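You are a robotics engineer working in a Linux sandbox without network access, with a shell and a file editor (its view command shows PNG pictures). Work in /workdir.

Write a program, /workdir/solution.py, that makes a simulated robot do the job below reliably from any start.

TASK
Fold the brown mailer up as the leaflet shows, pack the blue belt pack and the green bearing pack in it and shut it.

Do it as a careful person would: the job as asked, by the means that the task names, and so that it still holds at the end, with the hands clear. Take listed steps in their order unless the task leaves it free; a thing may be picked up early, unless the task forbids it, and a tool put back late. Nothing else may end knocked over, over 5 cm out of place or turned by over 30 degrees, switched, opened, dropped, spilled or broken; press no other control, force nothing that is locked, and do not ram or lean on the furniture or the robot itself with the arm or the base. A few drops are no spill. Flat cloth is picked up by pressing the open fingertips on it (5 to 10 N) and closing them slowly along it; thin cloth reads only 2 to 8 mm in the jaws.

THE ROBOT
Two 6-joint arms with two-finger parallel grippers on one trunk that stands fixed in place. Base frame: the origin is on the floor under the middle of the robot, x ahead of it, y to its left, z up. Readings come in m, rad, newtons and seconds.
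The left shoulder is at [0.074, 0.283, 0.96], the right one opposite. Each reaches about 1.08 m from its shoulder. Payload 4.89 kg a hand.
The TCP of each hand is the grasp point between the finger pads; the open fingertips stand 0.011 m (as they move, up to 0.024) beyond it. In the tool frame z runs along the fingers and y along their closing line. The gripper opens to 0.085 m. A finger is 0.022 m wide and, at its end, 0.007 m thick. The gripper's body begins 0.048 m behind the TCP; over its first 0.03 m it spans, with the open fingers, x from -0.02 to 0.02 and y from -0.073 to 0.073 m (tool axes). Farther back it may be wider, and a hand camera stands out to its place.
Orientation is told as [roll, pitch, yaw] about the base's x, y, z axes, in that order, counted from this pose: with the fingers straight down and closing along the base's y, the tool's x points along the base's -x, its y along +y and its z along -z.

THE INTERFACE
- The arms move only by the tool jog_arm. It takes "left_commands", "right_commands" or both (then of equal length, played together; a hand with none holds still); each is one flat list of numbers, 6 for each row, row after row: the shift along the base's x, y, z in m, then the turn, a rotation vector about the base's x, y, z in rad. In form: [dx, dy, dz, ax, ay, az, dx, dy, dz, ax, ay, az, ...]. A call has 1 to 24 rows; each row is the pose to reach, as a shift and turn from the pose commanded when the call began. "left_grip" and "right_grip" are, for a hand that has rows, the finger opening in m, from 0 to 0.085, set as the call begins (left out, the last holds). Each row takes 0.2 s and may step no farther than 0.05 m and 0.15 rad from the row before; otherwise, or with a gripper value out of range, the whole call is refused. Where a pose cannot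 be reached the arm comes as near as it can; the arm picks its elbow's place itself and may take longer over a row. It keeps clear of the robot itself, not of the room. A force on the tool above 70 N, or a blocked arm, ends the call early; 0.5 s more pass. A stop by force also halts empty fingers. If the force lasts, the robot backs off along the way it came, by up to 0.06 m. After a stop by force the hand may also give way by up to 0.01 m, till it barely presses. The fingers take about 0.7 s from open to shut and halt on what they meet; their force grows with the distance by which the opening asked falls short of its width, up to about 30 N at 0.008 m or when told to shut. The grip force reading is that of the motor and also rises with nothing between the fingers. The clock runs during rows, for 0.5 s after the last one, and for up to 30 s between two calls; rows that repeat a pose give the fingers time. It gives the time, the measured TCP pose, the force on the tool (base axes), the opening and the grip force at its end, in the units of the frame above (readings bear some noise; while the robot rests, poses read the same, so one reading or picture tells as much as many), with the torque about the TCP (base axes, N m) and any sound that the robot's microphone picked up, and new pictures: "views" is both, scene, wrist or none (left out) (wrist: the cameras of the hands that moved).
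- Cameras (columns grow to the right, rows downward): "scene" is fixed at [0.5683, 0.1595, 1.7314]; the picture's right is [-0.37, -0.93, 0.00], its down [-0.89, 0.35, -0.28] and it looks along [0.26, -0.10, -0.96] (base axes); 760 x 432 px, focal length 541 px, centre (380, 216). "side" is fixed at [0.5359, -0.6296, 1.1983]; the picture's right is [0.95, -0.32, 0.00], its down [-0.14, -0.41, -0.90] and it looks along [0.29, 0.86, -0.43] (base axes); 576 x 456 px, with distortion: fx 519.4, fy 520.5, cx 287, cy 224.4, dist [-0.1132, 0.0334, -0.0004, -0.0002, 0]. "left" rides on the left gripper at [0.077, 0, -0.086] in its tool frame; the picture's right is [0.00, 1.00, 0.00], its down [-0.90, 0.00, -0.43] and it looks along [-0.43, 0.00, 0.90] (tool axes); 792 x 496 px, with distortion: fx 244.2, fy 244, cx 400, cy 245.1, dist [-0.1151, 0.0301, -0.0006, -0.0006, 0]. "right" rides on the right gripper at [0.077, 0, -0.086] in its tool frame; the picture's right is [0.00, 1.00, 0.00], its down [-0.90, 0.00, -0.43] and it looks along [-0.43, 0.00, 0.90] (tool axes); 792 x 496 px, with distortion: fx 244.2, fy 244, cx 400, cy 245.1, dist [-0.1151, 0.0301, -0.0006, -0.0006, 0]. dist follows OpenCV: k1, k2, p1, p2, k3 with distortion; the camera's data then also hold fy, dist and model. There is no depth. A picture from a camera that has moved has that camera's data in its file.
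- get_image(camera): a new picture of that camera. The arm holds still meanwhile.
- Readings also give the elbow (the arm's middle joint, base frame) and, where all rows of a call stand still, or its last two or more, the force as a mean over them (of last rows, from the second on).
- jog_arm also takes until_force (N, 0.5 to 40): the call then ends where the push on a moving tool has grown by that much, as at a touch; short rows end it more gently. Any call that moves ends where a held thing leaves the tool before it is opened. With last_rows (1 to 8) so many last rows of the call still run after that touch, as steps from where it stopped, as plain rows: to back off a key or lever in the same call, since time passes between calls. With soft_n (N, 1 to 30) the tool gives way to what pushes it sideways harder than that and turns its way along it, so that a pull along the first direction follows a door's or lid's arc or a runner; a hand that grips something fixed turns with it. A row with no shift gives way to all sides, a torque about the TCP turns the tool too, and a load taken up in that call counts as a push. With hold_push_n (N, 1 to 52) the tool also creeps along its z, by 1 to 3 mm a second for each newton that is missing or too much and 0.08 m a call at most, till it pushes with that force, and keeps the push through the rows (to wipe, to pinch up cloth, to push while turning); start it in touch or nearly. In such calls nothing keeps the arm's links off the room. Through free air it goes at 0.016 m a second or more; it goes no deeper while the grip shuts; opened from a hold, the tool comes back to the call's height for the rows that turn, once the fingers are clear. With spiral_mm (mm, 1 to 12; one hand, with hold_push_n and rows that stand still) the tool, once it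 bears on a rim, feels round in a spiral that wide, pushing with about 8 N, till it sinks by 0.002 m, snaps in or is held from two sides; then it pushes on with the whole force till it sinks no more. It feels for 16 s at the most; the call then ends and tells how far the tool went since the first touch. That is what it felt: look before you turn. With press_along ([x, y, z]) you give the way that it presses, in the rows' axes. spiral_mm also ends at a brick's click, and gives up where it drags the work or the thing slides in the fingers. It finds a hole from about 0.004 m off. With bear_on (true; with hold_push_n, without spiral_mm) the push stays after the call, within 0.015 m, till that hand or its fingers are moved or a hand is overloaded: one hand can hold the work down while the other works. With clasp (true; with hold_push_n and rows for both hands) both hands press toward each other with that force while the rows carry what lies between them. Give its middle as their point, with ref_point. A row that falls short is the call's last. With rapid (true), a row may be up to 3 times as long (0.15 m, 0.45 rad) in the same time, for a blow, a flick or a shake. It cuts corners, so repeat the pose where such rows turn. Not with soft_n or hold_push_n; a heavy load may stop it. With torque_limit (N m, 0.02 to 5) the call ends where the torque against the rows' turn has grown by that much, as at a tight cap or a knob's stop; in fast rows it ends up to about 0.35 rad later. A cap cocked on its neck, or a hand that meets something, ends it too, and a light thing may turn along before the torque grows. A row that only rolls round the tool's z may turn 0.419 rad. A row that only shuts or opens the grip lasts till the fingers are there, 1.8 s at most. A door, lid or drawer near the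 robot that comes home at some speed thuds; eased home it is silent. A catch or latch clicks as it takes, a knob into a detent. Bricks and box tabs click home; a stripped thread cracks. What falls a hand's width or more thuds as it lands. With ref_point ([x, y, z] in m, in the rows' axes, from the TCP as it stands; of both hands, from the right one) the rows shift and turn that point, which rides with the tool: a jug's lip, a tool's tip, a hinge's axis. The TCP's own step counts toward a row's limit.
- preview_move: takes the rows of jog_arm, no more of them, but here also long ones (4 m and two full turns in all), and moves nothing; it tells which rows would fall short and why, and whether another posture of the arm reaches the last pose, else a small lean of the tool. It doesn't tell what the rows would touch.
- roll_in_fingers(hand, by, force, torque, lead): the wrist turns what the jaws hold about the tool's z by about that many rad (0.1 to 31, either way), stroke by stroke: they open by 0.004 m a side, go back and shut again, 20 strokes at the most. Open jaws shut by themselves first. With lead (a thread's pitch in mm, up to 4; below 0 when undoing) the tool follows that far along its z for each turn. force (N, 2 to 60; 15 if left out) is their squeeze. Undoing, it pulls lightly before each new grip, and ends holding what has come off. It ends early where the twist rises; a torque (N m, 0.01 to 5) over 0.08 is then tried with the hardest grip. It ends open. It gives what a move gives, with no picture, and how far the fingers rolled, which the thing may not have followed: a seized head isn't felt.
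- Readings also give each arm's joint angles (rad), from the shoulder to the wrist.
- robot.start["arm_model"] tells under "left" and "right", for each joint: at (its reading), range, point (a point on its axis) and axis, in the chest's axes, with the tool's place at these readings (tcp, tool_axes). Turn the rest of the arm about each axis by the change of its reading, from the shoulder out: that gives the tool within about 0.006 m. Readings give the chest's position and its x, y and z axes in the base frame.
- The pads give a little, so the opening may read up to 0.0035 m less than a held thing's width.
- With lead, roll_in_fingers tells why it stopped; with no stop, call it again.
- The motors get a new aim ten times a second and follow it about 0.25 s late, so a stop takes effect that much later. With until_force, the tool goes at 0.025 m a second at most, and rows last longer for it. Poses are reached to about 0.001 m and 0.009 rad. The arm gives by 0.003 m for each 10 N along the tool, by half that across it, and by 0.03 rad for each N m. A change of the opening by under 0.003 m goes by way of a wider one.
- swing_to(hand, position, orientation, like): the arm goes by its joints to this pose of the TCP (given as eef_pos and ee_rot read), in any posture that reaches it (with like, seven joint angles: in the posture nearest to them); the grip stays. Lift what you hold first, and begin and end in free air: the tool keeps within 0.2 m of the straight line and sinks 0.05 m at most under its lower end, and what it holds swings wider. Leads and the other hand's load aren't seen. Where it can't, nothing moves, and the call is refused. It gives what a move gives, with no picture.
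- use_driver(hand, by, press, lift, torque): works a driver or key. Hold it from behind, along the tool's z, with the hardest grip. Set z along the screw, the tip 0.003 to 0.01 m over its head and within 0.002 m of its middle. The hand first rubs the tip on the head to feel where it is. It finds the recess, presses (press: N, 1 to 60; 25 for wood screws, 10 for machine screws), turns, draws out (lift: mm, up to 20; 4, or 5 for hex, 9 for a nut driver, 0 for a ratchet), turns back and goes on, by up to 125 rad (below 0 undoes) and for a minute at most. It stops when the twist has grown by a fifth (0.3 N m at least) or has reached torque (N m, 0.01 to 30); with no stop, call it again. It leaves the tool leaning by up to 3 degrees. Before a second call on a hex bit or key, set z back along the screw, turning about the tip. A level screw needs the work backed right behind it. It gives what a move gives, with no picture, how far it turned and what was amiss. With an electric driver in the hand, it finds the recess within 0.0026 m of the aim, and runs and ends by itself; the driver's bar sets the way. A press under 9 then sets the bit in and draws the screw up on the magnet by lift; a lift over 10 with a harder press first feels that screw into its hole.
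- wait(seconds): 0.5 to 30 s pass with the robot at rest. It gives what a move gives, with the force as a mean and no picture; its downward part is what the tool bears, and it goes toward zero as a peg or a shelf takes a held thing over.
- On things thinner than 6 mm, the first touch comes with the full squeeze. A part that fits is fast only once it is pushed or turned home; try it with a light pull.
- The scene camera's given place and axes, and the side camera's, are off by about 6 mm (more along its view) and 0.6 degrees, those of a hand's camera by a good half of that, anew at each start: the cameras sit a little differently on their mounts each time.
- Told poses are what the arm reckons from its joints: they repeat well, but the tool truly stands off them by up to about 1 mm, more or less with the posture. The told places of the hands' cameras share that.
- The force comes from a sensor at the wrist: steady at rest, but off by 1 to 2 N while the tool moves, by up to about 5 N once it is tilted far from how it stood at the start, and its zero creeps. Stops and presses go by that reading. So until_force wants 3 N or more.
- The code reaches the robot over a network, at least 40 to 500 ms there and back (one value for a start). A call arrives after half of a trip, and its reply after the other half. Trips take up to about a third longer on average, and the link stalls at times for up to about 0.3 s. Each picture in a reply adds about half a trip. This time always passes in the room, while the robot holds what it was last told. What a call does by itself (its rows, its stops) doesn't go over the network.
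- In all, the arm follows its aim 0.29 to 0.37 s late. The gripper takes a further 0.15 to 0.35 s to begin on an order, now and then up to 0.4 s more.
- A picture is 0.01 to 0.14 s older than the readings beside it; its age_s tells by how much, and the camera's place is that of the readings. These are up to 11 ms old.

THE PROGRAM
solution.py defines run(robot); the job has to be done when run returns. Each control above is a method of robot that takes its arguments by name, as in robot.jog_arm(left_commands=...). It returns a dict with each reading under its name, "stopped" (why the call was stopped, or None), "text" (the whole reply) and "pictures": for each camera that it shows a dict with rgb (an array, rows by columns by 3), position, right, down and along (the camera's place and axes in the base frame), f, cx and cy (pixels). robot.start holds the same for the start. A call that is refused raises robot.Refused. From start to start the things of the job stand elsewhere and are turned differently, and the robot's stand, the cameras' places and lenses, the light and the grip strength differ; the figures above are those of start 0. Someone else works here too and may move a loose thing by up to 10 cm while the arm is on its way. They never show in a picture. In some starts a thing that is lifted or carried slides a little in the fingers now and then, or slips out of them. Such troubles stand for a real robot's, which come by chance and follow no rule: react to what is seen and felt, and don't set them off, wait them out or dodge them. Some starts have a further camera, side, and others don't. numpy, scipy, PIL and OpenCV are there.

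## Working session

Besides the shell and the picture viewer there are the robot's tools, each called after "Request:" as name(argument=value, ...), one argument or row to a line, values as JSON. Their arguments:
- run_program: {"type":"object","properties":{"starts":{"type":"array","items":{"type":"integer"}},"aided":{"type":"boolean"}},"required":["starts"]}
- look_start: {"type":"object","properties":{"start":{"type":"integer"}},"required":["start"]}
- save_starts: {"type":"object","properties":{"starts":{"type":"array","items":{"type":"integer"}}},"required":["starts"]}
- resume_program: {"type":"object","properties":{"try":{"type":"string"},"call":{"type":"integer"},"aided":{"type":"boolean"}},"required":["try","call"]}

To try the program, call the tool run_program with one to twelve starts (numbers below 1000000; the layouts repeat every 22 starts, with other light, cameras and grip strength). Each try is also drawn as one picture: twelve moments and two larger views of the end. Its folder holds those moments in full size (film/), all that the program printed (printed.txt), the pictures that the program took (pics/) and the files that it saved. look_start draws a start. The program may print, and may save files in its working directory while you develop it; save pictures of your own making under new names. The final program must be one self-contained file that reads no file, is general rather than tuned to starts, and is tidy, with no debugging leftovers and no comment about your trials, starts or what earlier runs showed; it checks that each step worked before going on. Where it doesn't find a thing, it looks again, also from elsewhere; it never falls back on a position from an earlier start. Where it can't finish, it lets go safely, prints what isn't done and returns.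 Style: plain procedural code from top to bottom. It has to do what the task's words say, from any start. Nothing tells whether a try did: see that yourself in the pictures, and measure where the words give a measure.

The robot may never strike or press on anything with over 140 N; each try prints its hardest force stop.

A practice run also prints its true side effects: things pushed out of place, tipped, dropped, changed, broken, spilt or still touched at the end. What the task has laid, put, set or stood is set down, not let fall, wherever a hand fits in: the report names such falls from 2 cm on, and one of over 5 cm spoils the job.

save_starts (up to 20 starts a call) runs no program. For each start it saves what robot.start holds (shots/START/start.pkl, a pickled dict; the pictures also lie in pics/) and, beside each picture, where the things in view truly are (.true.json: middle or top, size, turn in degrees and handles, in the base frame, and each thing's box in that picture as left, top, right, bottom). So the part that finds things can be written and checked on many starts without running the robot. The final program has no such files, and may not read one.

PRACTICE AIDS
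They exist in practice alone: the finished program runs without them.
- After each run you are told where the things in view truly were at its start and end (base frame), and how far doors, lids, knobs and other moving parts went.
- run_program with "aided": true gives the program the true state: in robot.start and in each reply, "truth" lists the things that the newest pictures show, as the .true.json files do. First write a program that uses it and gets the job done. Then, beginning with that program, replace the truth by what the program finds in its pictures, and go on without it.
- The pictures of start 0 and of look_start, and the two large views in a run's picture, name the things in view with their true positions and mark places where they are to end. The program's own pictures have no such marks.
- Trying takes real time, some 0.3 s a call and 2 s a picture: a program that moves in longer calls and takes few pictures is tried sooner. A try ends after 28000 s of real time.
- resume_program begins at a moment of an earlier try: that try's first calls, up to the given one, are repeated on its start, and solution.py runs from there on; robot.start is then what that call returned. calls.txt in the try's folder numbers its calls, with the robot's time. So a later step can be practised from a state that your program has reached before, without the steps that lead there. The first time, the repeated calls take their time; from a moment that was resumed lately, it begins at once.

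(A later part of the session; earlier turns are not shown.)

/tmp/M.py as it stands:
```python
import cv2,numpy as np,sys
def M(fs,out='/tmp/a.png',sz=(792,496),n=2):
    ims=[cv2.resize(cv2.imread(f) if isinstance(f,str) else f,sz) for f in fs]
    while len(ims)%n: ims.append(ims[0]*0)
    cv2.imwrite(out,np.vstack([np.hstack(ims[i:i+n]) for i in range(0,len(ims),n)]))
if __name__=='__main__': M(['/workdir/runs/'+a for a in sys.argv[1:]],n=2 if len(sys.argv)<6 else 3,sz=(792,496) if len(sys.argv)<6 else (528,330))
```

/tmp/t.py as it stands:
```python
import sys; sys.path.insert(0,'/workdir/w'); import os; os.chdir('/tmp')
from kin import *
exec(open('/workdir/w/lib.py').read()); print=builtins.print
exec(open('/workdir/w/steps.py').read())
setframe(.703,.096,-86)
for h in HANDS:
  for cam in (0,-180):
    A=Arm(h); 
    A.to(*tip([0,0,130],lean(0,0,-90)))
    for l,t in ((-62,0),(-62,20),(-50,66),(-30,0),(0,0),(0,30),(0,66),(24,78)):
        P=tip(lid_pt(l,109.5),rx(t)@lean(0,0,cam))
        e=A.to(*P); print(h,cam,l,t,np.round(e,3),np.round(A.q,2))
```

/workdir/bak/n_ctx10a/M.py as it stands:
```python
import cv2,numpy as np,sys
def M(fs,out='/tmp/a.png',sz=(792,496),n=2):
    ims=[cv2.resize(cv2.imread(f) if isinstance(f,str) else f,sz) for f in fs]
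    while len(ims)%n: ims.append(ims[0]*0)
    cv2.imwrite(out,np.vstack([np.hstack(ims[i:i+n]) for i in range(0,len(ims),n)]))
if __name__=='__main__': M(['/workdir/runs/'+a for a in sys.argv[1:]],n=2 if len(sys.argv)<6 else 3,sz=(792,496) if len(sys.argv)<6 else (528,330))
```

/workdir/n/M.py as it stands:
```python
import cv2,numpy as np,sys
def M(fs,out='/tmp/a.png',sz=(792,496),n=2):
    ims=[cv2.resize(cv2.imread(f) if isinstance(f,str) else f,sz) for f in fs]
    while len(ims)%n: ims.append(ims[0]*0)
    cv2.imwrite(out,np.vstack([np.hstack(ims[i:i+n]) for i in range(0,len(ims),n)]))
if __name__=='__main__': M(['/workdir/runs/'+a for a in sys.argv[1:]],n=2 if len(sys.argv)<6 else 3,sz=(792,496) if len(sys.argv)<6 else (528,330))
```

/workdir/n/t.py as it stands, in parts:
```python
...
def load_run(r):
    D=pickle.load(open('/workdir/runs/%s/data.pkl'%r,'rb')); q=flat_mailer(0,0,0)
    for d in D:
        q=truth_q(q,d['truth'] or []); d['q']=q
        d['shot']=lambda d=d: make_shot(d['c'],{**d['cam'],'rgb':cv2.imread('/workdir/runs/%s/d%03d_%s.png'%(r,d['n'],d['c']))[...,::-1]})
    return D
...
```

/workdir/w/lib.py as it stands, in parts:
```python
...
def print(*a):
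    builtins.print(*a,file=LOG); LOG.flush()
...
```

```bash
cd /workdir; ./lg 050_start12 . 40 | cut -c1-150; ./lg 050_start31 . 14| cut -c1-150;  ./lg 050_start9 . 400 "feel_table|drag|LOOK|==|turn_m|move_box|PACK|GRIP|stopped" | cut -c1-170
```

```text
/workdir/runs/050_start12
== survey call 0 
#2 3s survey L(-75.7 147.2 170.8) F(0 -0 0) w0.0/35 R(-64.9 -152.7 170.9) F(1 -0 -0) w0.0/31 
#5 7s survey L(-75.8 147.3 171.0) F(0 0 0) w0.0/35 R(-64.2 -151.6 170.8) F(-0 0 -0) w0.0/31 
   PACK blue 5 0.40 (-272 89) -7 true (-271 89 13) -8
   PACK green 5 0.38 (185 199) -16 true (191 197 13) -18
== feel_table call 7 edge 601.0 112.2 -2.2
#8 16s reach_corners L(152.8 71.5 111.5) F(0 -0 -0) w0.0/35 R(-153.2 71.4 111.6) F(1 -0 -0) w0.0/32 
   LOOK #10 reach_corners ok=1 a=0.77 (602 125 -2.0) off(0.8 -2.0 -0.1 t0) back=-0
#11 18s reach_corners L(152.8 71.9 15.9) F(0 0 0) w0.0/35 R(-153.4 71.7 16.1) F(0 0 0) w0.0/31 
   LOOK #13 reach_corners ok=1 a=0.56 (601 126 -2.5) off(2.6 -2.2 0.3 t0) back=-0
#14 23s feel_table L(153.3 72.3 4.4) F(1 -0 1) w0.0/35 TOUCH
#15 24s feel_table R(-152.9 70.6 6.7) F(0 0 1) w0.0/31 TOUCH
#16 26s reach_corners L(153.1 71.7 111.0) F(0 0 -0) w0.0/34 R(-153.6 71.3 111.8) F(0 0 -1) w0.0/32 
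   LOOK #18 reach_corners ok=1 a=0.83 (601 125 -2.2) off(1.8 -1.7 0.0 t0) back=-0
#19 28s reach_corners L(152.1 71.6 15.5) F(0 -0 -0) w0.0/35 R(-153.9 71.4 15.8) F(0 0 0) w0.0/31 
   LOOK #21 reach_corners ok=1 a=0.62 (601 126 -2.4) off(2.0 -2.4 0.3 t0) back=-0
#22 30s feel_table L(152.1 71.7 4.3) F(0 -0 2) w0.0/35 TOUCH
#23 32s feel_table R(-153.9 70.2 6.9) F(0 0 1) w0.0/30 TOUCH
#24 33s reach_corners L(152.2 71.5 111.2) F(-0 -0 -0) w0.0/35 R(-154.2 71.6 111.6) F(0 -0 -0) w0.0/31 
   LOOK #26 reach_corners ok=1 a=0.78 (601 125 -2.2) off(1.9 -1.8 0.1 t0) back=-0
#27 36s reach_corners L(152.1 71.4 15.8) F(-0 -0 0) w0.0/34 R(-154.2 71.9 15.6) F(-0 -0 0) w0.0/31 
   LOOK #29 reach_corners ok=1 a=0.61 (601 126 -2.4) off(1.9 -2.4 0.2 t0) back=-0
#30 38s feel_table L(151.6 71.4 4.2) F(1 -0 0) w0.0/35 TOUCH
#31 39s feel_table R(-154.2 70.9 6.9) F(0 0 1) w0.0/32 TOUCH
GIVE UP GiveUp('the fingers did not get down beside the mailer')
off(1.9 -2.4 0.2 t0) back=-0
#35 41s let_go L(152.3 71.2 8.2) F(1 0 4) w20.0/0 
#36 47s let_go L(123.0 68.7 125.1) F(-0 0 -0) w20.0/0 
#37 49s let_go R(-154.4 71.0 8.8) F(-0 -0 -1) w20.0/0 
#38 54s let_go R(-173.7 61.2 127.9) F(0 -0 -1) w20.0/0 
END cpu 10
Not done, the mailer is not packed and shut: the fingers did not get down beside the mailer.
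/workdir/runs/050_start31
== survey call 0 
#2 3s survey L(16.5 164.7 170.7) F(-0 1 -0) w0.0/19 R(-136.6 -92.6 170.7) F(-0 -0 0) w0.0/19 
#5 7s survey L(16.9 165.0 170.9) F(-1 0 -1) w0.0/19 R(-136.6 -92.4 170.7) F(0 -0 -0) w0.0/18 
   PACK blue 5 0.37 (-220 281) 44 true (-220 280 11) 44
   PACK green 5 0.41 (348 101) -13 true (352 98 11) -14
== feel_table call 7 edge 619.8 136.8 31.1
#8 16s reach_corners L(152.6 72.2 111.1) F(0 1 -0) w0.0/18 R(-152.9 72.5 111.9) F(-1 0 -0) w0.0/18 
   LOOK #10 reach_corners ok=1 a=0.83 (620 150 30.8) off(0.2 -1.5 0.2 t0) back=-0
#11 18s reach_corners L(152.8 72.3 15.3) F(0 1 -1) w0.0/18 R(-153.2 72.0 15.5) F(-1 1 1) w0.0/18 
   LOOK #13 reach_corners ok=1 a=0.68 (620 150 30.7) off(-0.2 -1.8 0.2 t0) back=-0
#14 21s feel_table L(152.5 72.1 2.9) F(-0 1 1) w0.0/19 TOUCH
#15 22s feel_table R(-153.6 71.6 5.5) F(-1 1 1) w0.0/18 TOUCH
#16 24s reach_corners L(152.5 72.2 111.2) F(1 1 0) w0.0/19 R(-153.4 71.6 111.9) F(-1 1 -0) w0.0/18 
   LOOK #18 reach_corners ok=1 a=0.83 (620 150 30.8) off(-0.1 -1.7 0.2 t0) back=-0
Not done, the mailer is not packed and shut: the fingers did not get down beside the mailer.
/workdir/runs/050_start9
== survey call 0 
   PACK blue 5 0.34 (-220 281) 44 true (-222 282 7) 44
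   PACK green 5 0.38 (346 102) -13 true (350 99 7) -14
== feel_table call 7 edge 622.5 138.5 30.9
   LOOK #10 reach_corners ok=1 a=0.72 (623 149 31.3) off(-1.3 1.0 -0.3 t0) back=-0
   LOOK #13 reach_corners ok=1 a=0.67 (622 148 31.5) off(-0.3 1.3 -0.6 t0) back=-0
#14 22s feel_table L(153.4 71.7 -0.7) F(0 -0 2) w0.0/22 TOUCH
#15 24s feel_table R(-152.1 72.3 0.4) F(0 0 0) w0.0/22 TOUCH
== bring_to_edge call 15 edge 622.4 137.8 31.4
#16 29s drag_blank L(147.5 67.1 3.0) F(-2 2 6) w0.0/22 R(-148.6 67.3 4.2) F(-3 2 8) w0.0/17 
#17 31s drag_blank L(150.6 69.5 101.6) F(0 -0 0) w0.0/21 R(-151.3 69.8 101.6) F(0 -0 0) w0.0/22 
   LOOK #19 drag_blank ok=1 a=0.74 (716 80 16.8) off(-1.4 0.1 -0.4 t0) back=0
   LOOK #22 reach_corners ok=1 a=0.79 (716 80 16.7) off(-1.6 0.5 -0.3 t0) back=0
   LOOK #25 reach_corners ok=1 a=0.64 (715 79 17.0) off(-0.5 0.7 -0.5 t0) back=0
#27 44s drag_blank L(147.7 67.0 2.7) F(-1 2 4) w0.0/22 R(-148.2 67.2 1.7) F(-0 0 0) w0.0/22 
#28 45s drag_blank L(151.0 69.7 101.6) F(0 0 1) w0.0/22 R(-151.3 70.3 101.3) F(0 -0 -0) w0.0/22 
   LOOK #30 drag_blank ok=1 a=0.78 (722 40 0.3) off(-1.3 0.2 -0.4 t0) back=0
== fold_walls call 30 edge 722.2 29.3 0.2
   LOOK #44 fold_walls ok=1 a=0.92 (731 30 -4.0) off(-0.1 -1.3 -0.0 t0) front=-2 lw=15
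   LOOK #52 fold_walls ok=1 a=0.69 (731 25 -4.5) off(-0.1 3.7 0.3 t0) front=79 back=71 lfe=-13(0) lw=15 rfe=-13(0)
== fold_all_ears call 52 edge 731.1 14.3 -4.7
   LOOK #56 fold_ears ok=1 a=0.79 (732 26 -4.3) off(-1.0 2.6 0.2 t0) front=70(75) back=71 rfe=-13(0)
   LOOK #60 fold_ears ok=1 a=0.87 (733 24 -4.5) off(-1.5 3.7 0.2 t0) front=70 back=67 lw=50(47) rfe=-13(0)
   LOOK #64 lift_side ok=1 a=0.84 (731 25 -4.3) off(0.6 2.9 0.1 t0) front=70 back=67 rfe=-13(0)
   LOOK #69 fold_all_ears ok=1 a=0.81 (733 29 -4.1) off(-0.5 -0.8 0.1 t0) front=70 back=67 lo=37 lw=50 rfe=-13(0)
#70 144s turn_mailer R(-72.6 -244.5 133.3) F(1 1 1) w0.0/22 
#71 148s turn_mailer L(31.9 -67.2 33.9) F(0 0 1) w30.1/0 
#72 150s turn_mailer L(31.9 -66.9 33.3) F(0 1 1) w2.9/22 
#73 156s move_box L(31.9 -68.0 34.0) F(-0 0 1) w2.9/22 
#74 158s turn_mailer L(31.8 -68.3 34.6) F(-0 -0 2) w30.1/0 
#75 162s turn_mailer L(-200.6 -1.1 135.5) F(-0 -0 0) w30.1/0 
#76 164s turn_mailer R(196.7 -0.0 131.5) F(-0 0 -0) w0.0/21 
   LOOK #78 turn_mailer ok=1 a=0.72 (620 110 -74.5) off(-0.7 -0.7 0.0 t0) lo=37 lw=50 rfe=-13(0)
   LOOK #85 fold_ears ok=1 a=0.83 (620 112 -75.6) off(-2.1 0.1 -0.2 t0) front=69 back=65 lo=36 lw=50
   LOOK #90 fold_ears ok=1 a=0.86 (621 114 -75.9) off(-0.5 -1.3 0.1 t0) front=69 back=63 lo=36(39) lw=50 rw=49
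   LOOK #101 fold_all_ears ok=1 a=0.79 (621 114 -75.5) off(-0.6 -0.7 0.0 t0) lo=35 lw=50 rw=49
== prepare_sides call 101 edge 621.6 103.5 -75.7
#102 222s turn_mailer R(317.2 -60.0 133.2) F(-0 1 1) w0.0/22 
#103 227s turn_mailer L(32.2 -61.8 35.0) F(-0 0 1) w30.1/0 
#104 229s turn_mailer L(32.3 -61.5 34.3) F(-0 0 1) w2.9/22 
#105 233s move_box L(33.1 -61.3 34.2) F(-0 1 1) w2.9/22 
#106 235s turn_mailer L(33.1 -61.5 34.9) F(-1 1 0) w30.1/0 
#107 239s turn_mailer L(-199.2 0.6 135.9) F(-0 0 0) w30.1/0 
#108 240s turn_mailer R(61.3 -312.3 133.5) F(1 0 1) w0.0/22 
   LOOK #110 turn_mailer ok=1 a=0.77 (751 90 -31.1) off(-0.8 -1.2 -0.2 t0) front=79 back=68 lo=35 lw=50 rw=49
   LOOK #115 hold_ears ok=1 a=0.84 (753 93 -31.9) off(-0.8 0.6 0.6 t0) front=81(86) back=86(83) lw=50(53) rfe=89(83) rw=49
   LOOK #118 prepare_sides ok=1 a=0.73 (752 96 -32.8) off(0.1 0.7 0.9 t0) front=81(86) back=86(81) lid=-53(-48) lw=50 rfe=89(83) rw=49
== roll_left call 118 edge 752.7 85.1 -33.0
#123 271s wrap_side L(-74.6 -3.7 37.9) F(-1 -1 3) w58.4/1 stopped in row 2 (left hand): the held thing left the tool
#126 276s wrap_side L(-75.0 -4.4 26.0) F(-0 -0 3) w45.6/0 stopped in row 1 (left hand): the held thing left the tool
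#143 310s move_box L(-89.7 33.5 21.5) F(-1 -0 1) w9.6/27 
   LOOK #146 roll_left ok=1 a=0.73 (633 106 -89.7) off(-0.8 2.0 -0.4 t1) front=84(86) back=84 lid=-52(-47) lt=82(90) li=98(90) lw=50 rw=49(52)
== roll_right call 146 edge 633.1 96.0 -89.8
   LOOK #150 lift_side ok=1 a=0.71 (636 107 -89.2) off(0.4 -0.2 -0.5 t1) front=84(87) back=84 lid=-52(-48) lt=82(90) li=99(90) lw=50 ro=38
#155 338s wrap_side R(71.7 -5.1 39.6) F(0 1 4) w55.7/1 stopped in row 2 (right hand): the held thing left the tool
   LOOK #179 roll_right ok=1 a=0.79 (633 108 -89.5) off(0.7 -1.3 0.1 t0) lw=50 rw=49
== pack_both call 179 edge 633.6 97.6 -89.7
   GRIP ['right', 0, 0, 'stow', 0, 8, 45, 67, np.float64(-15.490726138521154)]
   PACK blue 1 0.35 (-168 -345) -15 true (-171 -345 8) -15
   PACK blue 1 0.37 (-168 -345) -15 true (-171 -345 8) -15
   LOOK #191 stow ok=1 a=0.78 (633 108 -89.5) off(0.7 -0.9 0.1 t0) lw=50 rw=49
   PACK blue 2 0.39 (-4 2) -1 true (-3 0 11) -1
   LOOK #199 stow ok=1 a=0.81 (633 108 -89.6) off(0.9 -1.3 0.2 t0) lw=50 rw=49
   PACK blue 2 0.37 (-4 29) -0 true (-4 28 11) 1
   GRIP ['left', 90, 15, 'shift', 0, 3.5, 75, 85, np.float64(-72.41593573577853)]
   PACK green 1 0.39 (-303 239) -72 true (-304 240 8) -73
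   PACK green 1 0.29 (-383 236) -75 true (-386 237 8) -78
   GRIP ['left', 90, 41, 'shift', 0, 3.5, 75, 85, np.float64(-75.41593573577853)]
   PACK green 1 0.31 (-385 238) -78 true (-386 237 8) -78
   PACK green 1 0.25 (-385 238) -78 true (-386 237 8) -78
   LOOK #219 stow ok=1 a=0.81 (625 83 -83.7) off(-0.5 -2.6 -0.5 t0) lw=50 rw=49
   PACK green 2 0.34 (-248 60) 75 true (-247 61 8) 75
   GRIP ['left', -270, 0, 'stow', 0, 3.5, 75, 85, np.float64(74.65725738014578)]
   PACK green 1 0.41 (-247 62) 75 true (-247 61 8) 75
#224 455s pick_up L(-246.2 67.6 100.0) F(-0 0 0) w82.9/0 the left forearm leant on something, up to 67 N | hardest press of base, trunk or arm so far: 63 N | stopped in r
   PACK green 1 0.40 (-247 62) 75 true (-247 62 8) 74
#226 458s pick_up L(-239.3 69.8 94.6) F(-1 0 -0) w82.9/0 the left forearm leant on something, up to 81 N | hardest press of base, trunk or arm so far: 80 N | stopped in r
   GRIP ['left', -270, 0, 'stow', 0, 3.5, 75, 85, np.float64(74.65725738014578)]
   PACK green 1 0.40 (-247 62) 75 true (-247 62 8) 74
#231 470s pick_up L(-244.2 67.8 98.1) F(-1 0 0) w82.9/0 the left forearm leant on something, up to 68 N | hardest press of base, trunk or arm so far: 80 N | stopped in ro
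   PACK green 1 0.40 (-247 64) 72 true (-247 63 8) 73
#233 474s pick_up L(-237.9 70.0 92.3) F(-0 -0 0) w82.9/0 the left forearm leant on something, up to 80 N | hardest press of base, trunk or arm so far: 80 N | stopped in r
   GRIP ['left', -270, 0, 'stow', 0, 3.5, 75, 85, np.float64(71.65725738014578)]
   PACK green 1 0.40 (-247 64) 72 true (-247 63 8) 73
#238 484s pick_up L(-248.2 70.9 77.1) F(-2 1 1) w82.9/0 the left forearm leant on something, up to 96 N | hardest press of base, trunk or arm so far: 92 N | stopped in ro
   PACK green 1 0.39 (-245 64) 72 true (-247 63 8) 73
   LOOK #248 stow ok=1 a=0.84 (623 82 -83.8) off(-0.7 -0.4 -0.4 t0) lw=50 rw=49
   PACK green 2 0.47 (5 -18) -0 true (1 -20 11) -0
== crease_lid call 250 edge 623.0 72.3 -84.0
   LOOK #283 crease_lid ok=1 a=0.86 (633 83 -87.1) off(-0.6 -2.7 0.2 t0)
== shut call 283 edge 633.0 73.4 -87.3
#292 609s shut_lid L(-19.4 -32.6 71.5) F(-1 -0 1) w84.5/0 hardest press of base, trunk or arm so far: 92 N | stopped in row 6 (left hand): the held thing left the tool
   LOOK #299 is_shut ok=1 a=0.92 (623 85 -82.8) off(-1.4 -0.3 0.2 t0)
The mailer is folded, packed and shut.
```

View /workdir/runs/050_start9/film.png

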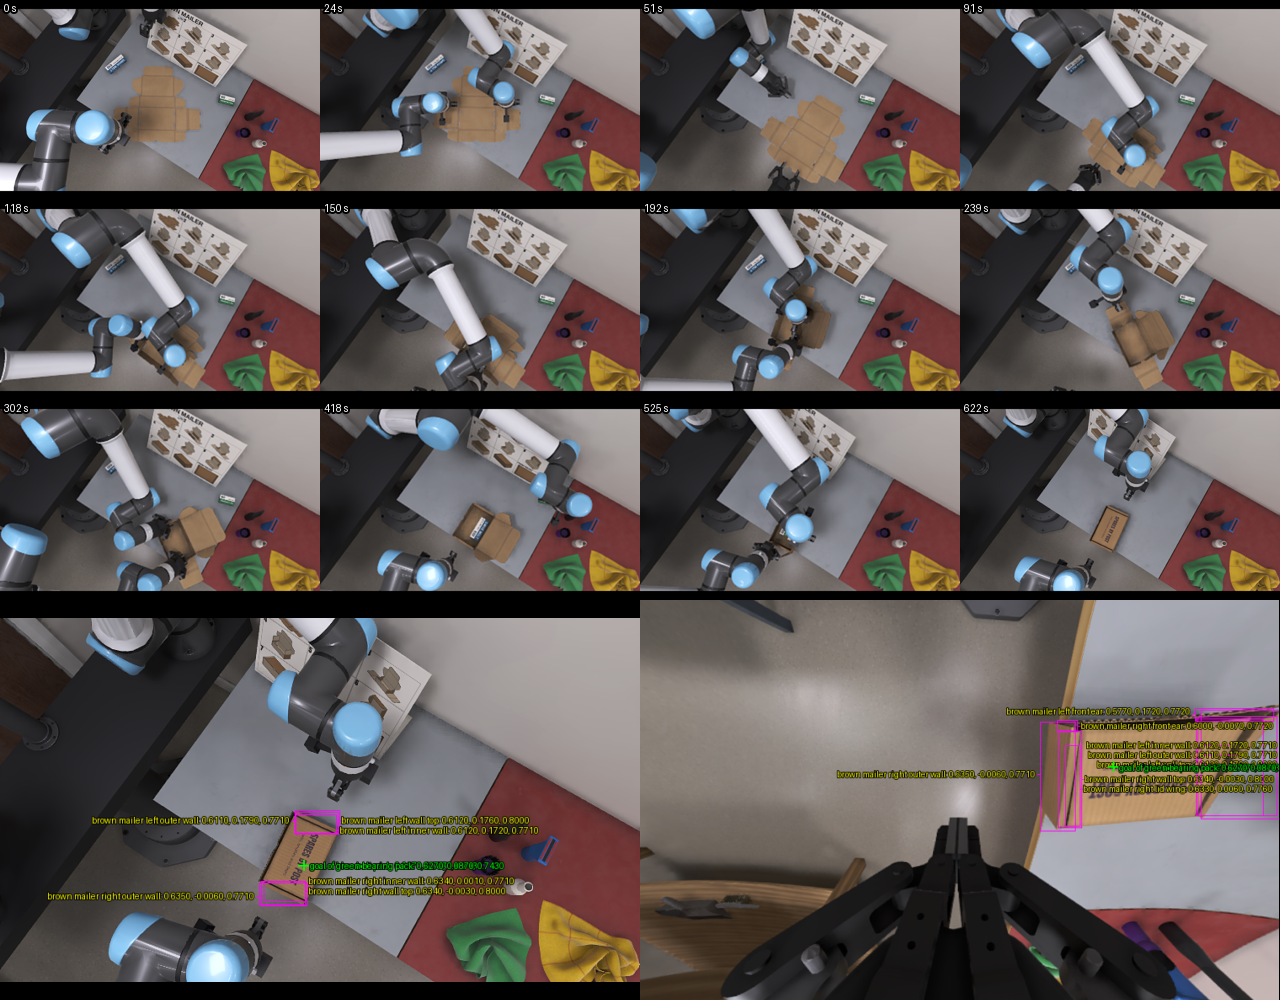

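```bash
cd /workdir && grep -E "^#(20[0-9]|21[0-9]|22[0-9]|23[0-9]|24[0-2]) " runs/050_start9/log.txt | cut -c1-330 | sed -E 's/hardest press of base, trunk or arm so far/HP/; s/; the commanded pose is now the measured one//' | head -36; ls runs/050_start9 | grep -v "^d[0-9]"; ./lg 050_start34 . 400 "feel_table|drag|GRIP|PACK|leant|LOOK.*(stow|shut|walls)" | cut -c1-150
```

```text
#202 418s pick_up L(-277.0 244.2 116.3) F(-0 1 0) w85.1/0 
#204 420s pick_up L(-294.6 242.1 41.7) F(-1 1 0) w85.1/0 
#206 422s pick_up L(-294.4 241.9 110.9) F(-0 1 0) w85.1/0 
#207 427s pick_up L(-200.6 0.2 148.5) F(-1 1 0) w85.1/0 
#208 431s pick_up L(-311.2 254.7 97.1) F(-1 1 1) w85.1/0 
#210 433s pick_up L(-362.1 243.0 38.4) F(-1 1 1) w85.1/0 
#212 436s pick_up L(-382.4 238.5 13.3) F(-1 2 1) w85.1/0 
#213 438s pick_up L(-384.9 238.0 10.9) F(-1 2 1) w74.9/26 
#214 440s carry L(-225.5 25.2 20.7) F(-1 2 1) w74.9/27 
#215 442s carry L(-225.5 25.4 10.7) F(-1 1 2) w74.9/27 TOUCH
#216 444s carry L(-223.6 25.2 13.0) F(-1 2 1) w82.9/0 
#217 447s carry L(-200.3 -0.1 147.4) F(-1 0 0) w82.9/0 
#222 453s pick_up L(-247.9 59.8 116.5) F(-1 0 1) w82.9/0 
#224 455s pick_up L(-246.2 67.6 100.0) F(-0 0 0) w82.9/0 the left forearm leant on something, up to 67 N | HP: 63 N | stopped in row 3 (left hand): the arm was blocked (forearm on something outside)
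#226 458s pick_up L(-239.3 69.8 94.6) F(-1 0 -0) w82.9/0 the left forearm leant on something, up to 81 N | HP: 80 N | stopped in row 2 (left hand): the arm was blocked (forearm on something outside)
#227 460s pick_up L(-239.5 69.2 164.7) F(-0 0 0) w82.9/0 HP: 80 N
#228 464s pick_up L(-200.2 -0.1 147.0) F(-0 0 0) w82.9/0 HP: 80 N
#229 468s pick_up L(-248.0 61.6 115.9) F(-1 -0 1) w82.9/0 HP: 80 N
#231 470s pick_up L(-244.2 67.8 98.1) F(-1 0 0) w82.9/0 the left forearm leant on something, up to 68 N | HP: 80 N | stopped in row 3 (left hand): the arm was blocked (forearm on something outside)
#233 474s pick_up L(-237.9 70.0 92.3) F(-0 -0 0) w82.9/0 the left forearm leant on something, up to 80 N | HP: 80 N | stopped in row 2 (left hand): the arm was blocked (forearm on something outside)
#234 475s pick_up L(-237.9 69.7 162.6) F(-1 -0 0) w82.9/0 HP: 80 N
#235 479s pick_up L(-199.9 0.6 147.6) F(-1 1 -0) w82.9/0 HP: 80 N
#236 483s pick_up L(-247.3 63.9 115.9) F(-1 0 1) w82.9/0 HP: 80 N
#238 484s pick_up L(-248.2 70.9 77.1) F(-2 1 1) w82.9/0 the left forearm leant on something, up to 96 N | HP: 92 N | stopped in row 3 (left hand): the arm was blocked (forearm on something outside)
#240 489s pick_up L(-244.7 63.5 10.6) F(-1 -0 0) w82.9/0 HP: 92 N
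#241 491s pick_up L(-244.4 63.2 8.1) F(-1 0 0) w75.2/27 HP: 92 N
#242 497s carry L(-34.4 -20.3 83.6) F(-1 0 -0) w75.2/27 HP: 92 N
calls.txt
data.pkl
film
film.png
log.txt
pics
printed.txt
solution.py
states.txt
/workdir/runs/050_start34
   PACK blue 5 0.29 (-270 91) -7 true (-273 90 5) -8
   PACK green 5 0.32 (182 200) -19 true (188 200 5) -18
== feel_table call 7 edge 601.7 112.4 -2.1
#14 22s feel_table L(153.5 72.1 -1.8) F(1 0 2) w0.0/20 TOUCH
#15 24s feel_table R(-152.3 72.2 -1.3) F(0 1 2) w0.0/21 TOUCH
#16 29s drag_blank L(147.6 67.2 3.1) F(-0 2 5) w0.0/16 R(-147.9 66.4 2.2) F(-1 1 0) w0.0/22 
#17 31s drag_blank L(150.6 70.0 101.1) F(0 1 0) w0.0/21 R(-150.9 69.6 101.5) F(-0 0 0) w0.0/21 
   LOOK #19 drag_blank ok=1 a=0.75 (723 39 0.0) off(-1.8 0.6 -0.0 t0) back=0
   LOOK #33 fold_walls ok=1 a=0.90 (730 30 -4.2) off(1.4 1.7 0.2 t0) front=-2 lw=16
   LOOK #41 fold_walls ok=1 a=0.66 (730 31 -3.4) off(1.9 0.1 -0.7 t0) front=78 back=70 lfe=-9(-0) rfe=-9(-0)
   GRIP ['right', -180, 0, 'stow', 0, 8, 45, 67, np.float64(80.99692640853095)]
   PACK blue 1 0.29 (-116 -306) 81 true (-115 -304 8) 80
   PACK blue 1 0.29 (-116 -306) 81 true (-115 -304 8) 80
   LOOK #183 stow ok=1 a=0.86 (637 109 -90.0) off(-0.2 -0.6 0.3 t0) lw=50 rw=52
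   PACK blue 2 0.38 (2 -2) -0 true (3 -2 11) -0
   LOOK #191 stow ok=1 a=0.85 (637 109 -89.9) off(-0.2 -0.9 0.2 t0) lw=50 rw=52
   PACK blue 2 0.39 (4 26) -0 true (3 27 11) -0
   GRIP ['left', -270, 0, 'stow', 0, 3.5, 75, 85, np.float64(68.91731209186571)]
   PACK green 1 0.28 (-202 197) -87 true (-202 197 8) -85
   GRIP ['left', -90, 0, 'stow', 0, 3.5, 75, 85, np.float64(-87.08268790813426)]
   PACK green 1 0.28 (-202 197) -87 true (-202 197 8) -85
   PACK green 1 0.26 (-202 197) -87 true (-202 197 8) -85
   LOOK #209 stow ok=1 a=0.86 (637 109 -89.9) off(-0.2 -0.8 0.2 t0) lw=50(53) rw=52
   PACK green 2 0.49 (0 -21) 3 true (1 -20 11) 1
   LOOK #260 is_shut ok=1 a=0.96 (636 110 -88.3) off(-0.6 -0.1 0.2 t0)
The mailer is folded, packed and shut.
```

```bash
cd /workdir && sed -n '222,226p' runs/050_start9/calls.txt | cut -c1-400; ls runs/050_start9/film; ls runs/050_start9 | grep -E "^d2[0-4]"; python3 n/M.py 050_start9/d221_right.png 050_start9/d223_left.png 050_start9/d225_left.png 050_start9/d211_left.png
```

```text
222 452.7 s jog_arm
223 452.8 s get_image
224 455.0 s jog_arm
225 455.2 s get_image
226 458.4 s jog_arm
00_0s.png
01_24s.png
02_51s.png
03_91s.png
04_118s.png
05_150s.png
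06_192s.png
07_239s.png
08_302s.png
09_418s.png
10_525s.png
11_622s.png
d200_left.png
d201_right.png
d203_left.png
d205_left.png
d209_left.png
d211_left.png
d218_left.png
d219_right.png
d220_left.png
d221_right.png
d223_left.png
d225_left.png
d230_left.png
d232_left.png
d237_left.png
d239_left.png
d247_left.png
d248_right.png
d249_left.png
```

View /tmp/a.png

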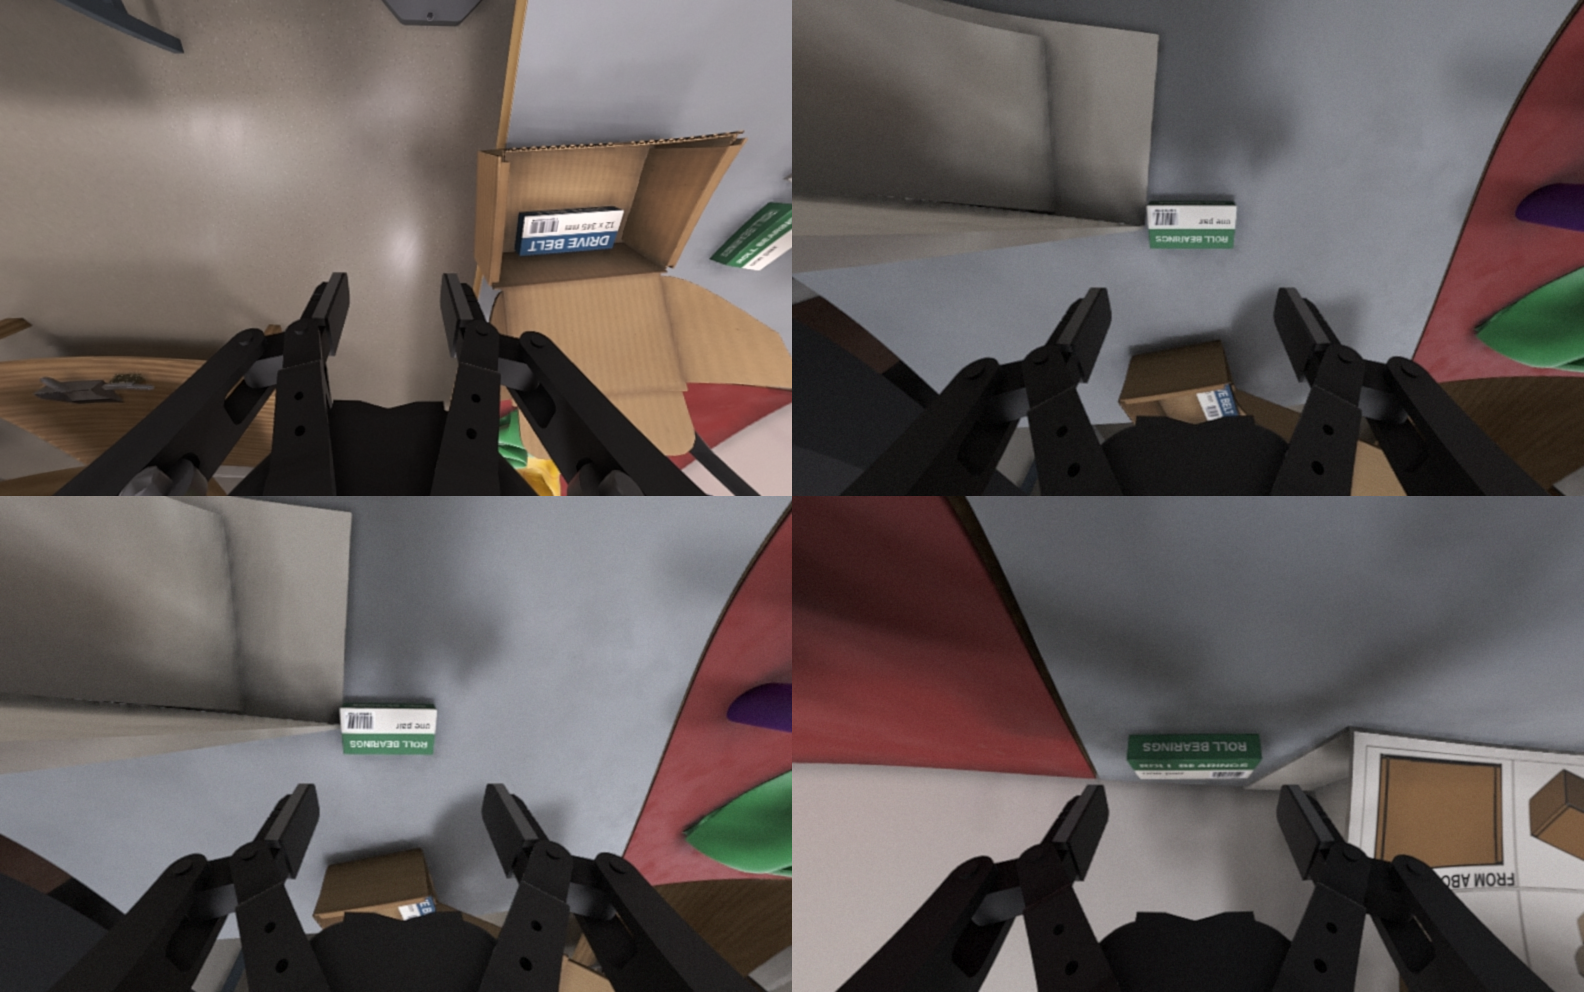

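```bash
cd /workdir && python3 - <<'E'
exec(open('/workdir/n/t.py').read())
D=load_run('050_start9')
for d in D:
    if d['n']>=200 and d['n']<250:
        print(d['n'],d['c'],np.round(d['cam']['position'],3),np.round(d['cam']['along'],2),[(t['name'],t['centre'],t.get('yaw')) for t in d['truth'] if not t['name'].startswith('brown mailer ') and 'blue' not in t['name']])
E
python3 n/M.py 050_start9/d218_left.png 050_start9/d249_left.png 050_start9/film/09_418s.png 050_start9/film/10_525s.png
```

```text
200 left [0.56 0.31 0.99] [ 0.43  0.01 -0.9 ] [('brown mailer', [0.632, 0.107, 0.741], -89.0), ('green bearing pack', [0.871, 0.414, 0.748], -163.0)]
201 right [ 0.56 -0.1   0.99] [ 0.43  0.   -0.9 ] [('brown mailer', [0.632, 0.107, 0.741], -89.0), ('green bearing pack', [0.871, 0.414, 0.748], -163.0)]
203 left [0.91 0.29 0.93] [-0.21  0.62 -0.76] [('brown mailer', [0.632, 0.107, 0.741], -89.0), ('green bearing pack', [0.871, 0.414, 0.748], -163.0), ('black slim nozzle', [1.005, 0.397, 0.815], 0.0), ('purple dusting nozzle', [1.005, 0.302, 0.779], 0.0)]
205 left [0.91 0.31 0.86] [-0.21  0.62 -0.76] [('brown mailer', [0.632, 0.107, 0.741], -89.0), ('green bearing pack', [0.868, 0.496, 0.748], -168.0), ('black slim nozzle', [1.005, 0.397, 0.815], 0.0), ('purple dusting nozzle', [1.005, 0.302, 0.779], 0.0), ('white narrow nozzle', [1.095, 0.302, 0.782], 0.0)]
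209 left [0.92 0.3  0.86] [-0.24  0.89 -0.4 ] [('brown mailer', [0.632, 0.107, 0.741], -89.0), ('green bearing pack', [0.868, 0.496, 0.748], -168.0), ('black slim nozzle', [1.005, 0.397, 0.815], 0.0), ('purple dusting nozzle', [1.005, 0.302, 0.779], 0.0), ('white narrow nozzle', [1.095, 0.302, 0.782], 0.0)]
211 left [0.9  0.35 0.8 ] [-0.19  0.9  -0.4 ] [('brown mailer', [0.632, 0.107, 0.741], -89.0), ('green bearing pack', [0.868, 0.496, 0.748], -168.0), ('black slim nozzle', [1.005, 0.397, 0.815], 0.0), ('purple dusting nozzle', [1.005, 0.302, 0.779], 0.0)]
218 left [0.56 0.31 0.99] [ 0.43  0.   -0.9 ] [('brown mailer', [0.622, 0.083, 0.741], -84.0), ('green bearing pack', [0.658, 0.335, 0.748], 171.0)]
219 right [ 0.56 -0.1   0.99] [ 0.43  0.   -0.9 ] [('brown mailer', [0.622, 0.083, 0.741], -84.0), ('green bearing pack', [0.658, 0.335, 0.748], 171.0)]
220 left [0.56 0.31 0.99] [ 0.43  0.   -0.9 ] [('brown mailer', [0.622, 0.083, 0.741], -84.0), ('green bearing pack', [0.658, 0.335, 0.748], 171.0)]
221 right [ 0.56 -0.1   0.99] [ 0.43  0.   -0.9 ] [('brown mailer', [0.622, 0.083, 0.741], -84.0), ('green bearing pack', [0.658, 0.335, 0.748], 171.0)]
223 left [0.67 0.41 0.95] [-0.06 -0.43 -0.9 ] [('brown mailer', [0.622, 0.083, 0.741], -84.0), ('green bearing pack', [0.658, 0.335, 0.748], 171.0)]
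225 left [0.68 0.41 0.94] [-0.04 -0.42 -0.9 ] [('brown mailer', [0.622, 0.083, 0.741], -84.0), ('green bearing pack', [0.659, 0.335, 0.748], 170.0)]
230 left [0.67 0.41 0.95] [-0.07 -0.42 -0.9 ] [('brown mailer', [0.622, 0.083, 0.741], -84.0), ('green bearing pack', [0.659, 0.335, 0.748], 170.0)]
232 left [0.68 0.41 0.94] [-0.05 -0.42 -0.91] [('brown mailer', [0.622, 0.083, 0.741], -84.0), ('green bearing pack', [0.66, 0.335, 0.748], 169.0)]
237 left [0.68 0.41 0.95] [-0.09 -0.42 -0.9 ] [('brown mailer', [0.622, 0.083, 0.741], -84.0), ('green bearing pack', [0.66, 0.335, 0.748], 169.0)]
239 left [0.68 0.41 0.92] [-0.07 -0.42 -0.9 ] [('brown mailer', [0.622, 0.083, 0.741], -84.0), ('green bearing pack', [0.66, 0.335, 0.748], 169.0)]
247 left [0.53 0.27 0.98] [ 0.43  0.05 -0.9 ] [('brown mailer', [0.622, 0.083, 0.741], -84.0), ('green bearing pack', [0.603, 0.079, 0.751], -84.0)]
248 right [ 0.56 -0.1   0.98] [ 0.43  0.   -0.9 ] [('brown mailer', [0.622, 0.083, 0.741], -84.0), ('green bearing pack', [0.603, 0.079, 0.751], -84.0)]
249 left [0.53 0.27 0.98] [ 0.43  0.05 -0.9 ] [('brown mailer', [0.622, 0.083, 0.741], -84.0), ('green bearing pack', [0.603, 0.079, 0.751], -84.0)]
```

View /tmp/a.png

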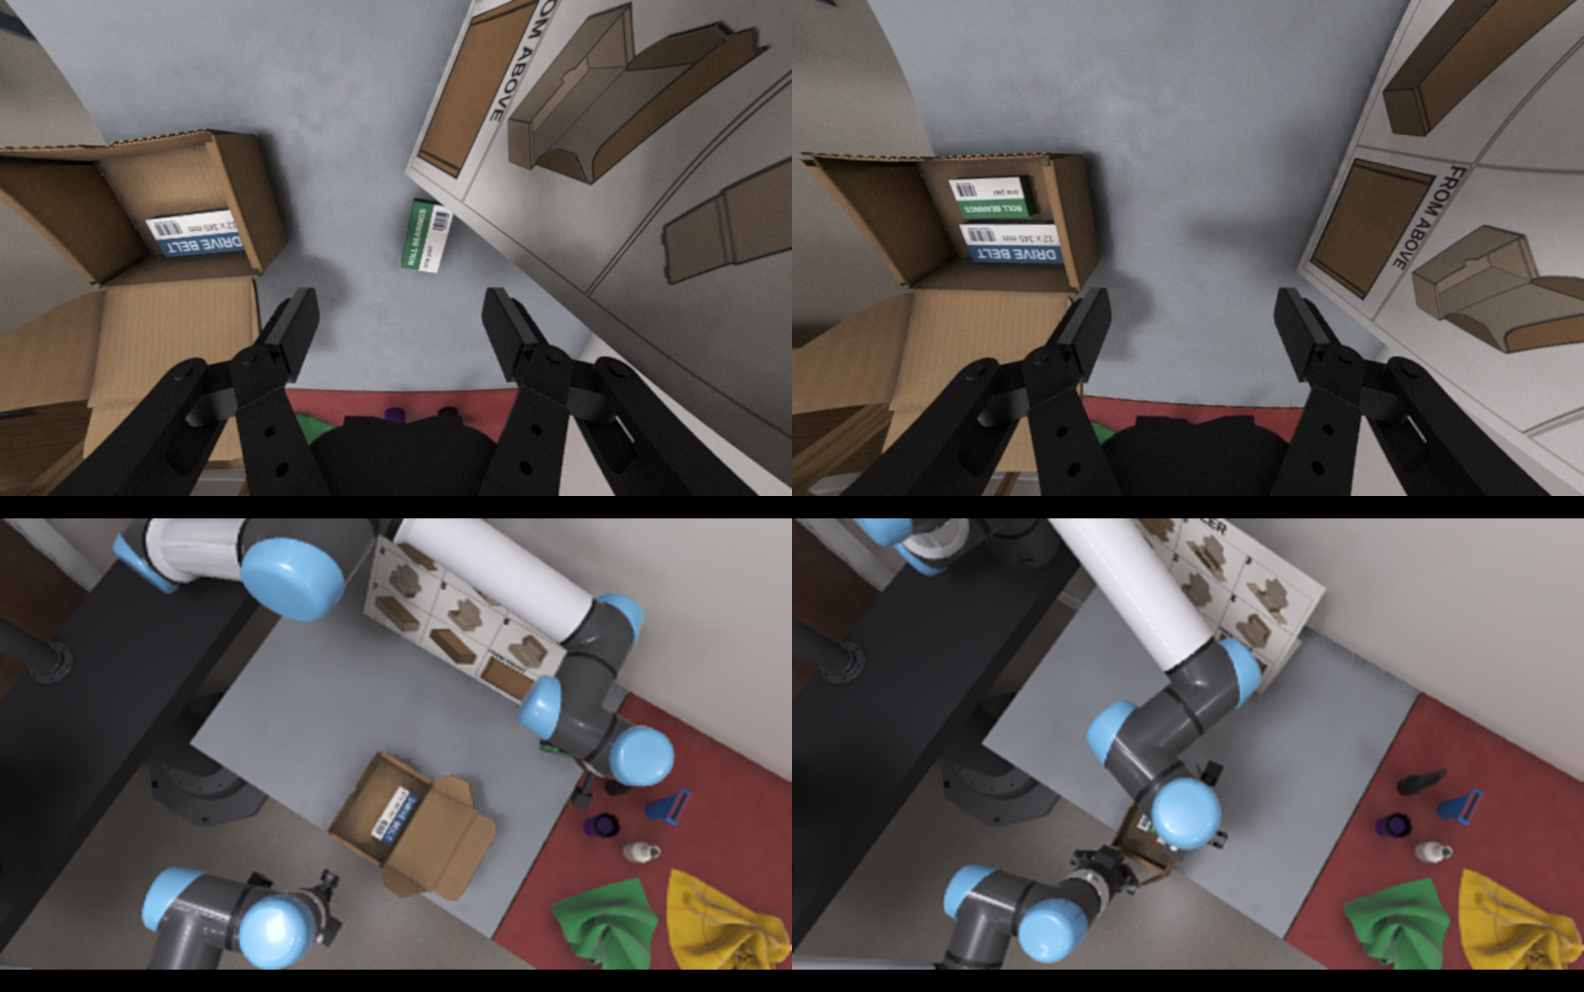

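```bash
cd /workdir; for d in runs/04[1237]_* runs/050_*; do echo -n "$(basename $d) "; grep -E "feel_table [LR]|drag_blank L" $d/log.txt | head -3 | sed -E 's/#[0-9]+ [0-9]+s //; s/ w0[^ ]*//g; s/TOUCH.*//; s/feel_table //; s/drag_blank/D/; s/\(-?[0-9.]+ [0-9.]+ (-?[0-9.]+)\) F/ \1 F/g; s/(left|right) joints.*//' | tr '\n' ' '; grep -c "LOOK.*drag_blank" $d/log.txt; done
```

```text
041_start0 L 15.6 F(0 -0 -1) R 16.3 F(0 0 -1)  L 3.8 F(0 -0 0)  R 3.6 F(0 -0 1)  1
041_start11 L 15.9 F(-1 0 -0) R 16.2 F(0 -0 -0)  L -1.4 F(-0 0 -0)  R -1.1 F(-0 0 1)  1
041_start3 L 15.7 F(0 1 0) R 15.7 F(-0 0 -0)  L 0.2 F(1 0 1)  R 0.2 F(0 0 1)  1
041_start8 L 15.7 F(-0 0 1) R 15.7 F(-0 -0 -0)  L 1.0 F(1 -0 2)  R 0.9 F(-0 -0 0)  1
042_start1 L -0.5 F(0 0 2)  R -0.5 F(-1 0 3)  D L 1.7 F(-2 0 1) R 1.9 F(3 -0 1)  1
042_start15 L -1.0 F(0 0 2)  R -0.2 F(-1 0 1)  D L 2.6 F(0 1 0) R 2.5 F(-1 0 0)  1
042_start16 L 1.9 F(1 1 1)  R 4.3 F(0 -0 1)  D L 2.0 F(-1 1 -0) R 2.2 F(0 0 0)  1
042_start18 L 2.0 F(-0 -0 1)  R 3.8 F(-1 1 1)  D L 2.4 F(-0 -0 -0) R 2.1 F(-0 0 0)  1
042_start19 L 4.3 F(-0 -0 1)  R 3.9 F(0 0 0)  D L 2.4 F(-0 0 0) R 2.2 F(0 0 -0)  2
042_start2 L 2.3 F(-0 -0 1)  R 3.0 F(-0 -0 1)  D L 1.8 F(-1 0 0) R 2.4 F(0 0 0)  1
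042_start21 L -0.1 F(-1 0 0)  R -0.7 F(0 0 1)  D L 1.8 F(-2 -0 -1) R 2.4 F(2 1 -0)  1
042_start4 L -2.3 F(0 0 1)  R -1.9 F(0 -1 1)  D L 2.0 F(-0 0 0) R 2.2 F(0 -0 1)  1
042_start5 L -3.1 F(0 0 2)  R -2.5 F(1 0 1)  D L 2.2 F(-0 0 0) R 2.2 F(-0 -0 1)  1
042_start6 L -3.9 F(1 1 1)  R -3.4 F(-1 -0 1)  D L 2.1 F(1 1 0) R 2.8 F(0 0 -0)  1
042_start7 L -3.2 F(0 0 1)  R -3.6 F(0 -1 1)  D L 2.6 F(-1 1 -0) R 2.1 F(1 -0 1)  1
042_start8 L 1.0 F(1 -0 2)  R 0.8 F(-0 0 1)  D L 2.5 F(-0 -1 1) R 2.1 F(0 0 -0)  1
043_start0 L 3.7 F(-0 -0 1)  R 3.6 F(0 0 0)  D L 1.9 F(-1 0 -1) R 1.9 F(2 -0 0)  1
043_start1 L -0.6 F(0 0 2)  R -0.5 F(-1 0 3)  D L 2.6 F(-3 0 1) R 2.0 F(3 0 1)  1
043_start10 L 5.7 F(0 -1 1)  R 5.5 F(-1 -0 1)  D L 2.4 F(-1 1 -0) R 2.5 F(-0 -1 0)  1
043_start13 L 2.2 F(0 0 1)  R 2.6 F(0 -0 2)  D L 2.2 F(-0 -0 0) R 2.0 F(0 1 0)  1
043_start14 L 2.1 F(1 0 0)  R 2.9 F(-0 -1 1)  D L 1.7 F(0 1 0) R 2.2 F(-0 -0 -1)  1
043_start15 L -0.8 F(0 0 1)  R 0.1 F(-1 0 2)  D L 2.8 F(-0 0 0) R 1.7 F(-1 1 0)  1
043_start16 L 2.0 F(0 1 1)  R 4.4 F(0 -0 0)  D L 1.7 F(-1 0 -0) R 2.1 F(1 -0 -0)  1
043_start17 L -3.9 F(1 1 1)  R -4.0 F(-1 1 2)  D L 1.8 F(-2 1 -0) R 2.1 F(2 0 -1)  1
043_start2 L 2.2 F(-0 -0 1)  R 2.9 F(-0 0 1)  D L 2.1 F(-1 0 0) R 2.3 F(-0 0 0)  1
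043_start20 L 7.1 F(0 0 1)  R 5.8 F(1 0 0)  D L 2.3 F(0 0 -1) R 2.6 F(1 1 1)  1
043_start21 L -0.1 F(-0 -0 1)  R -0.7 F(0 0 1)  D L 1.9 F(-0 -1 -1) R 2.2 F(-0 0 0)  1
043_start6 L -4.0 F(1 1 1)  R -3.5 F(-0 -0 1)  D L 2.2 F(0 1 1) R 2.5 F(0 1 -0)  1
047_start23 L 1.9 F(-0 1 2)  R 2.7 F(0 0 1)  D L 2.0 F(-1 -0 0) R 2.2 F(-0 0 -0)  1
047_start25 L 9.6 F(-0 0 2)  R 10.6 F(-0 1 1)  D L 2.4 F(0 -0 1) R 1.8 F(0 0 1)  1
047_start26 L 0.1 F(-0 -0 2)  R 0.0 F(0 -0 2)  D L 1.8 F(-0 0 0) R 2.0 F(0 0 0)  1
047_start27 L 0.8 F(-0 1 1)  R 1.1 F(1 -1 1)  D L 2.5 F(-1 0 0) R 2.2 F(1 -1 -0)  1
047_start29 L 0.7 F(0 -0 1)  R 0.8 F(1 0 2)  D L 2.2 F(-3 1 -0) R 2.3 F(3 0 1)  1
047_start30 L -0.3 F(-1 -0 1)  R 0.2 F(-0 -1 1)  D L 2.3 F(-2 0 1) R 2.2 F(-0 1 -0)  1
047_start32 L 2.2 F(0 -0 1)  R 2.9 F(0 -0 1)  D L 1.9 F(0 0 -0) R 2.1 F(0 1 -0)  1
047_start33 L -1.6 F(1 0 1)  R -1.1 F(1 1 1)  D L 2.5 F(1 0 0) R 2.4 F(0 1 -1)  1
047_start35 L 1.9 F(-0 -1 1)  R 2.2 F(-1 -1 2)  D L 2.2 F(-1 -1 0) R 1.8 F(-0 -0 0)  1
047_start39 L 2.3 F(0 1 1)  R 2.2 F(-0 -0 2)  D L 2.5 F(-1 0 0) R 1.8 F(1 -0 1)  1
047_start40 L -1.0 F(1 -1 2)  R -1.0 F(-1 -1 2)  D L 2.1 F(-0 -0 -0) R 2.3 F(-0 -1 1)  1
047_start41 L -0.3 F(0 0 3)  R -0.6 F(0 1 0)  D L 1.8 F(-2 1 1) R 2.0 F(2 0 -0)  1
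050_start12 L 4.4 F(1 -0 1)  R 6.7 F(0 0 1)  L 4.3 F(0 -0 2)  0
050_start31 L 2.9 F(-0 1 1)  R 5.5 F(-1 1 1)  L 2.9 F(0 1 2)  0
050_start34 L -1.8 F(1 0 2)  R -1.3 F(0 1 2)  D L 3.1 F(-0 2 5) R 2.2 F(-1 1 0)  1
050_start9 L -0.7 F(0 -0 2)  R 0.4 F(0 0 0)  D L 3.0 F(-2 2 6) R 4.2 F(-3 2 8)  2
```

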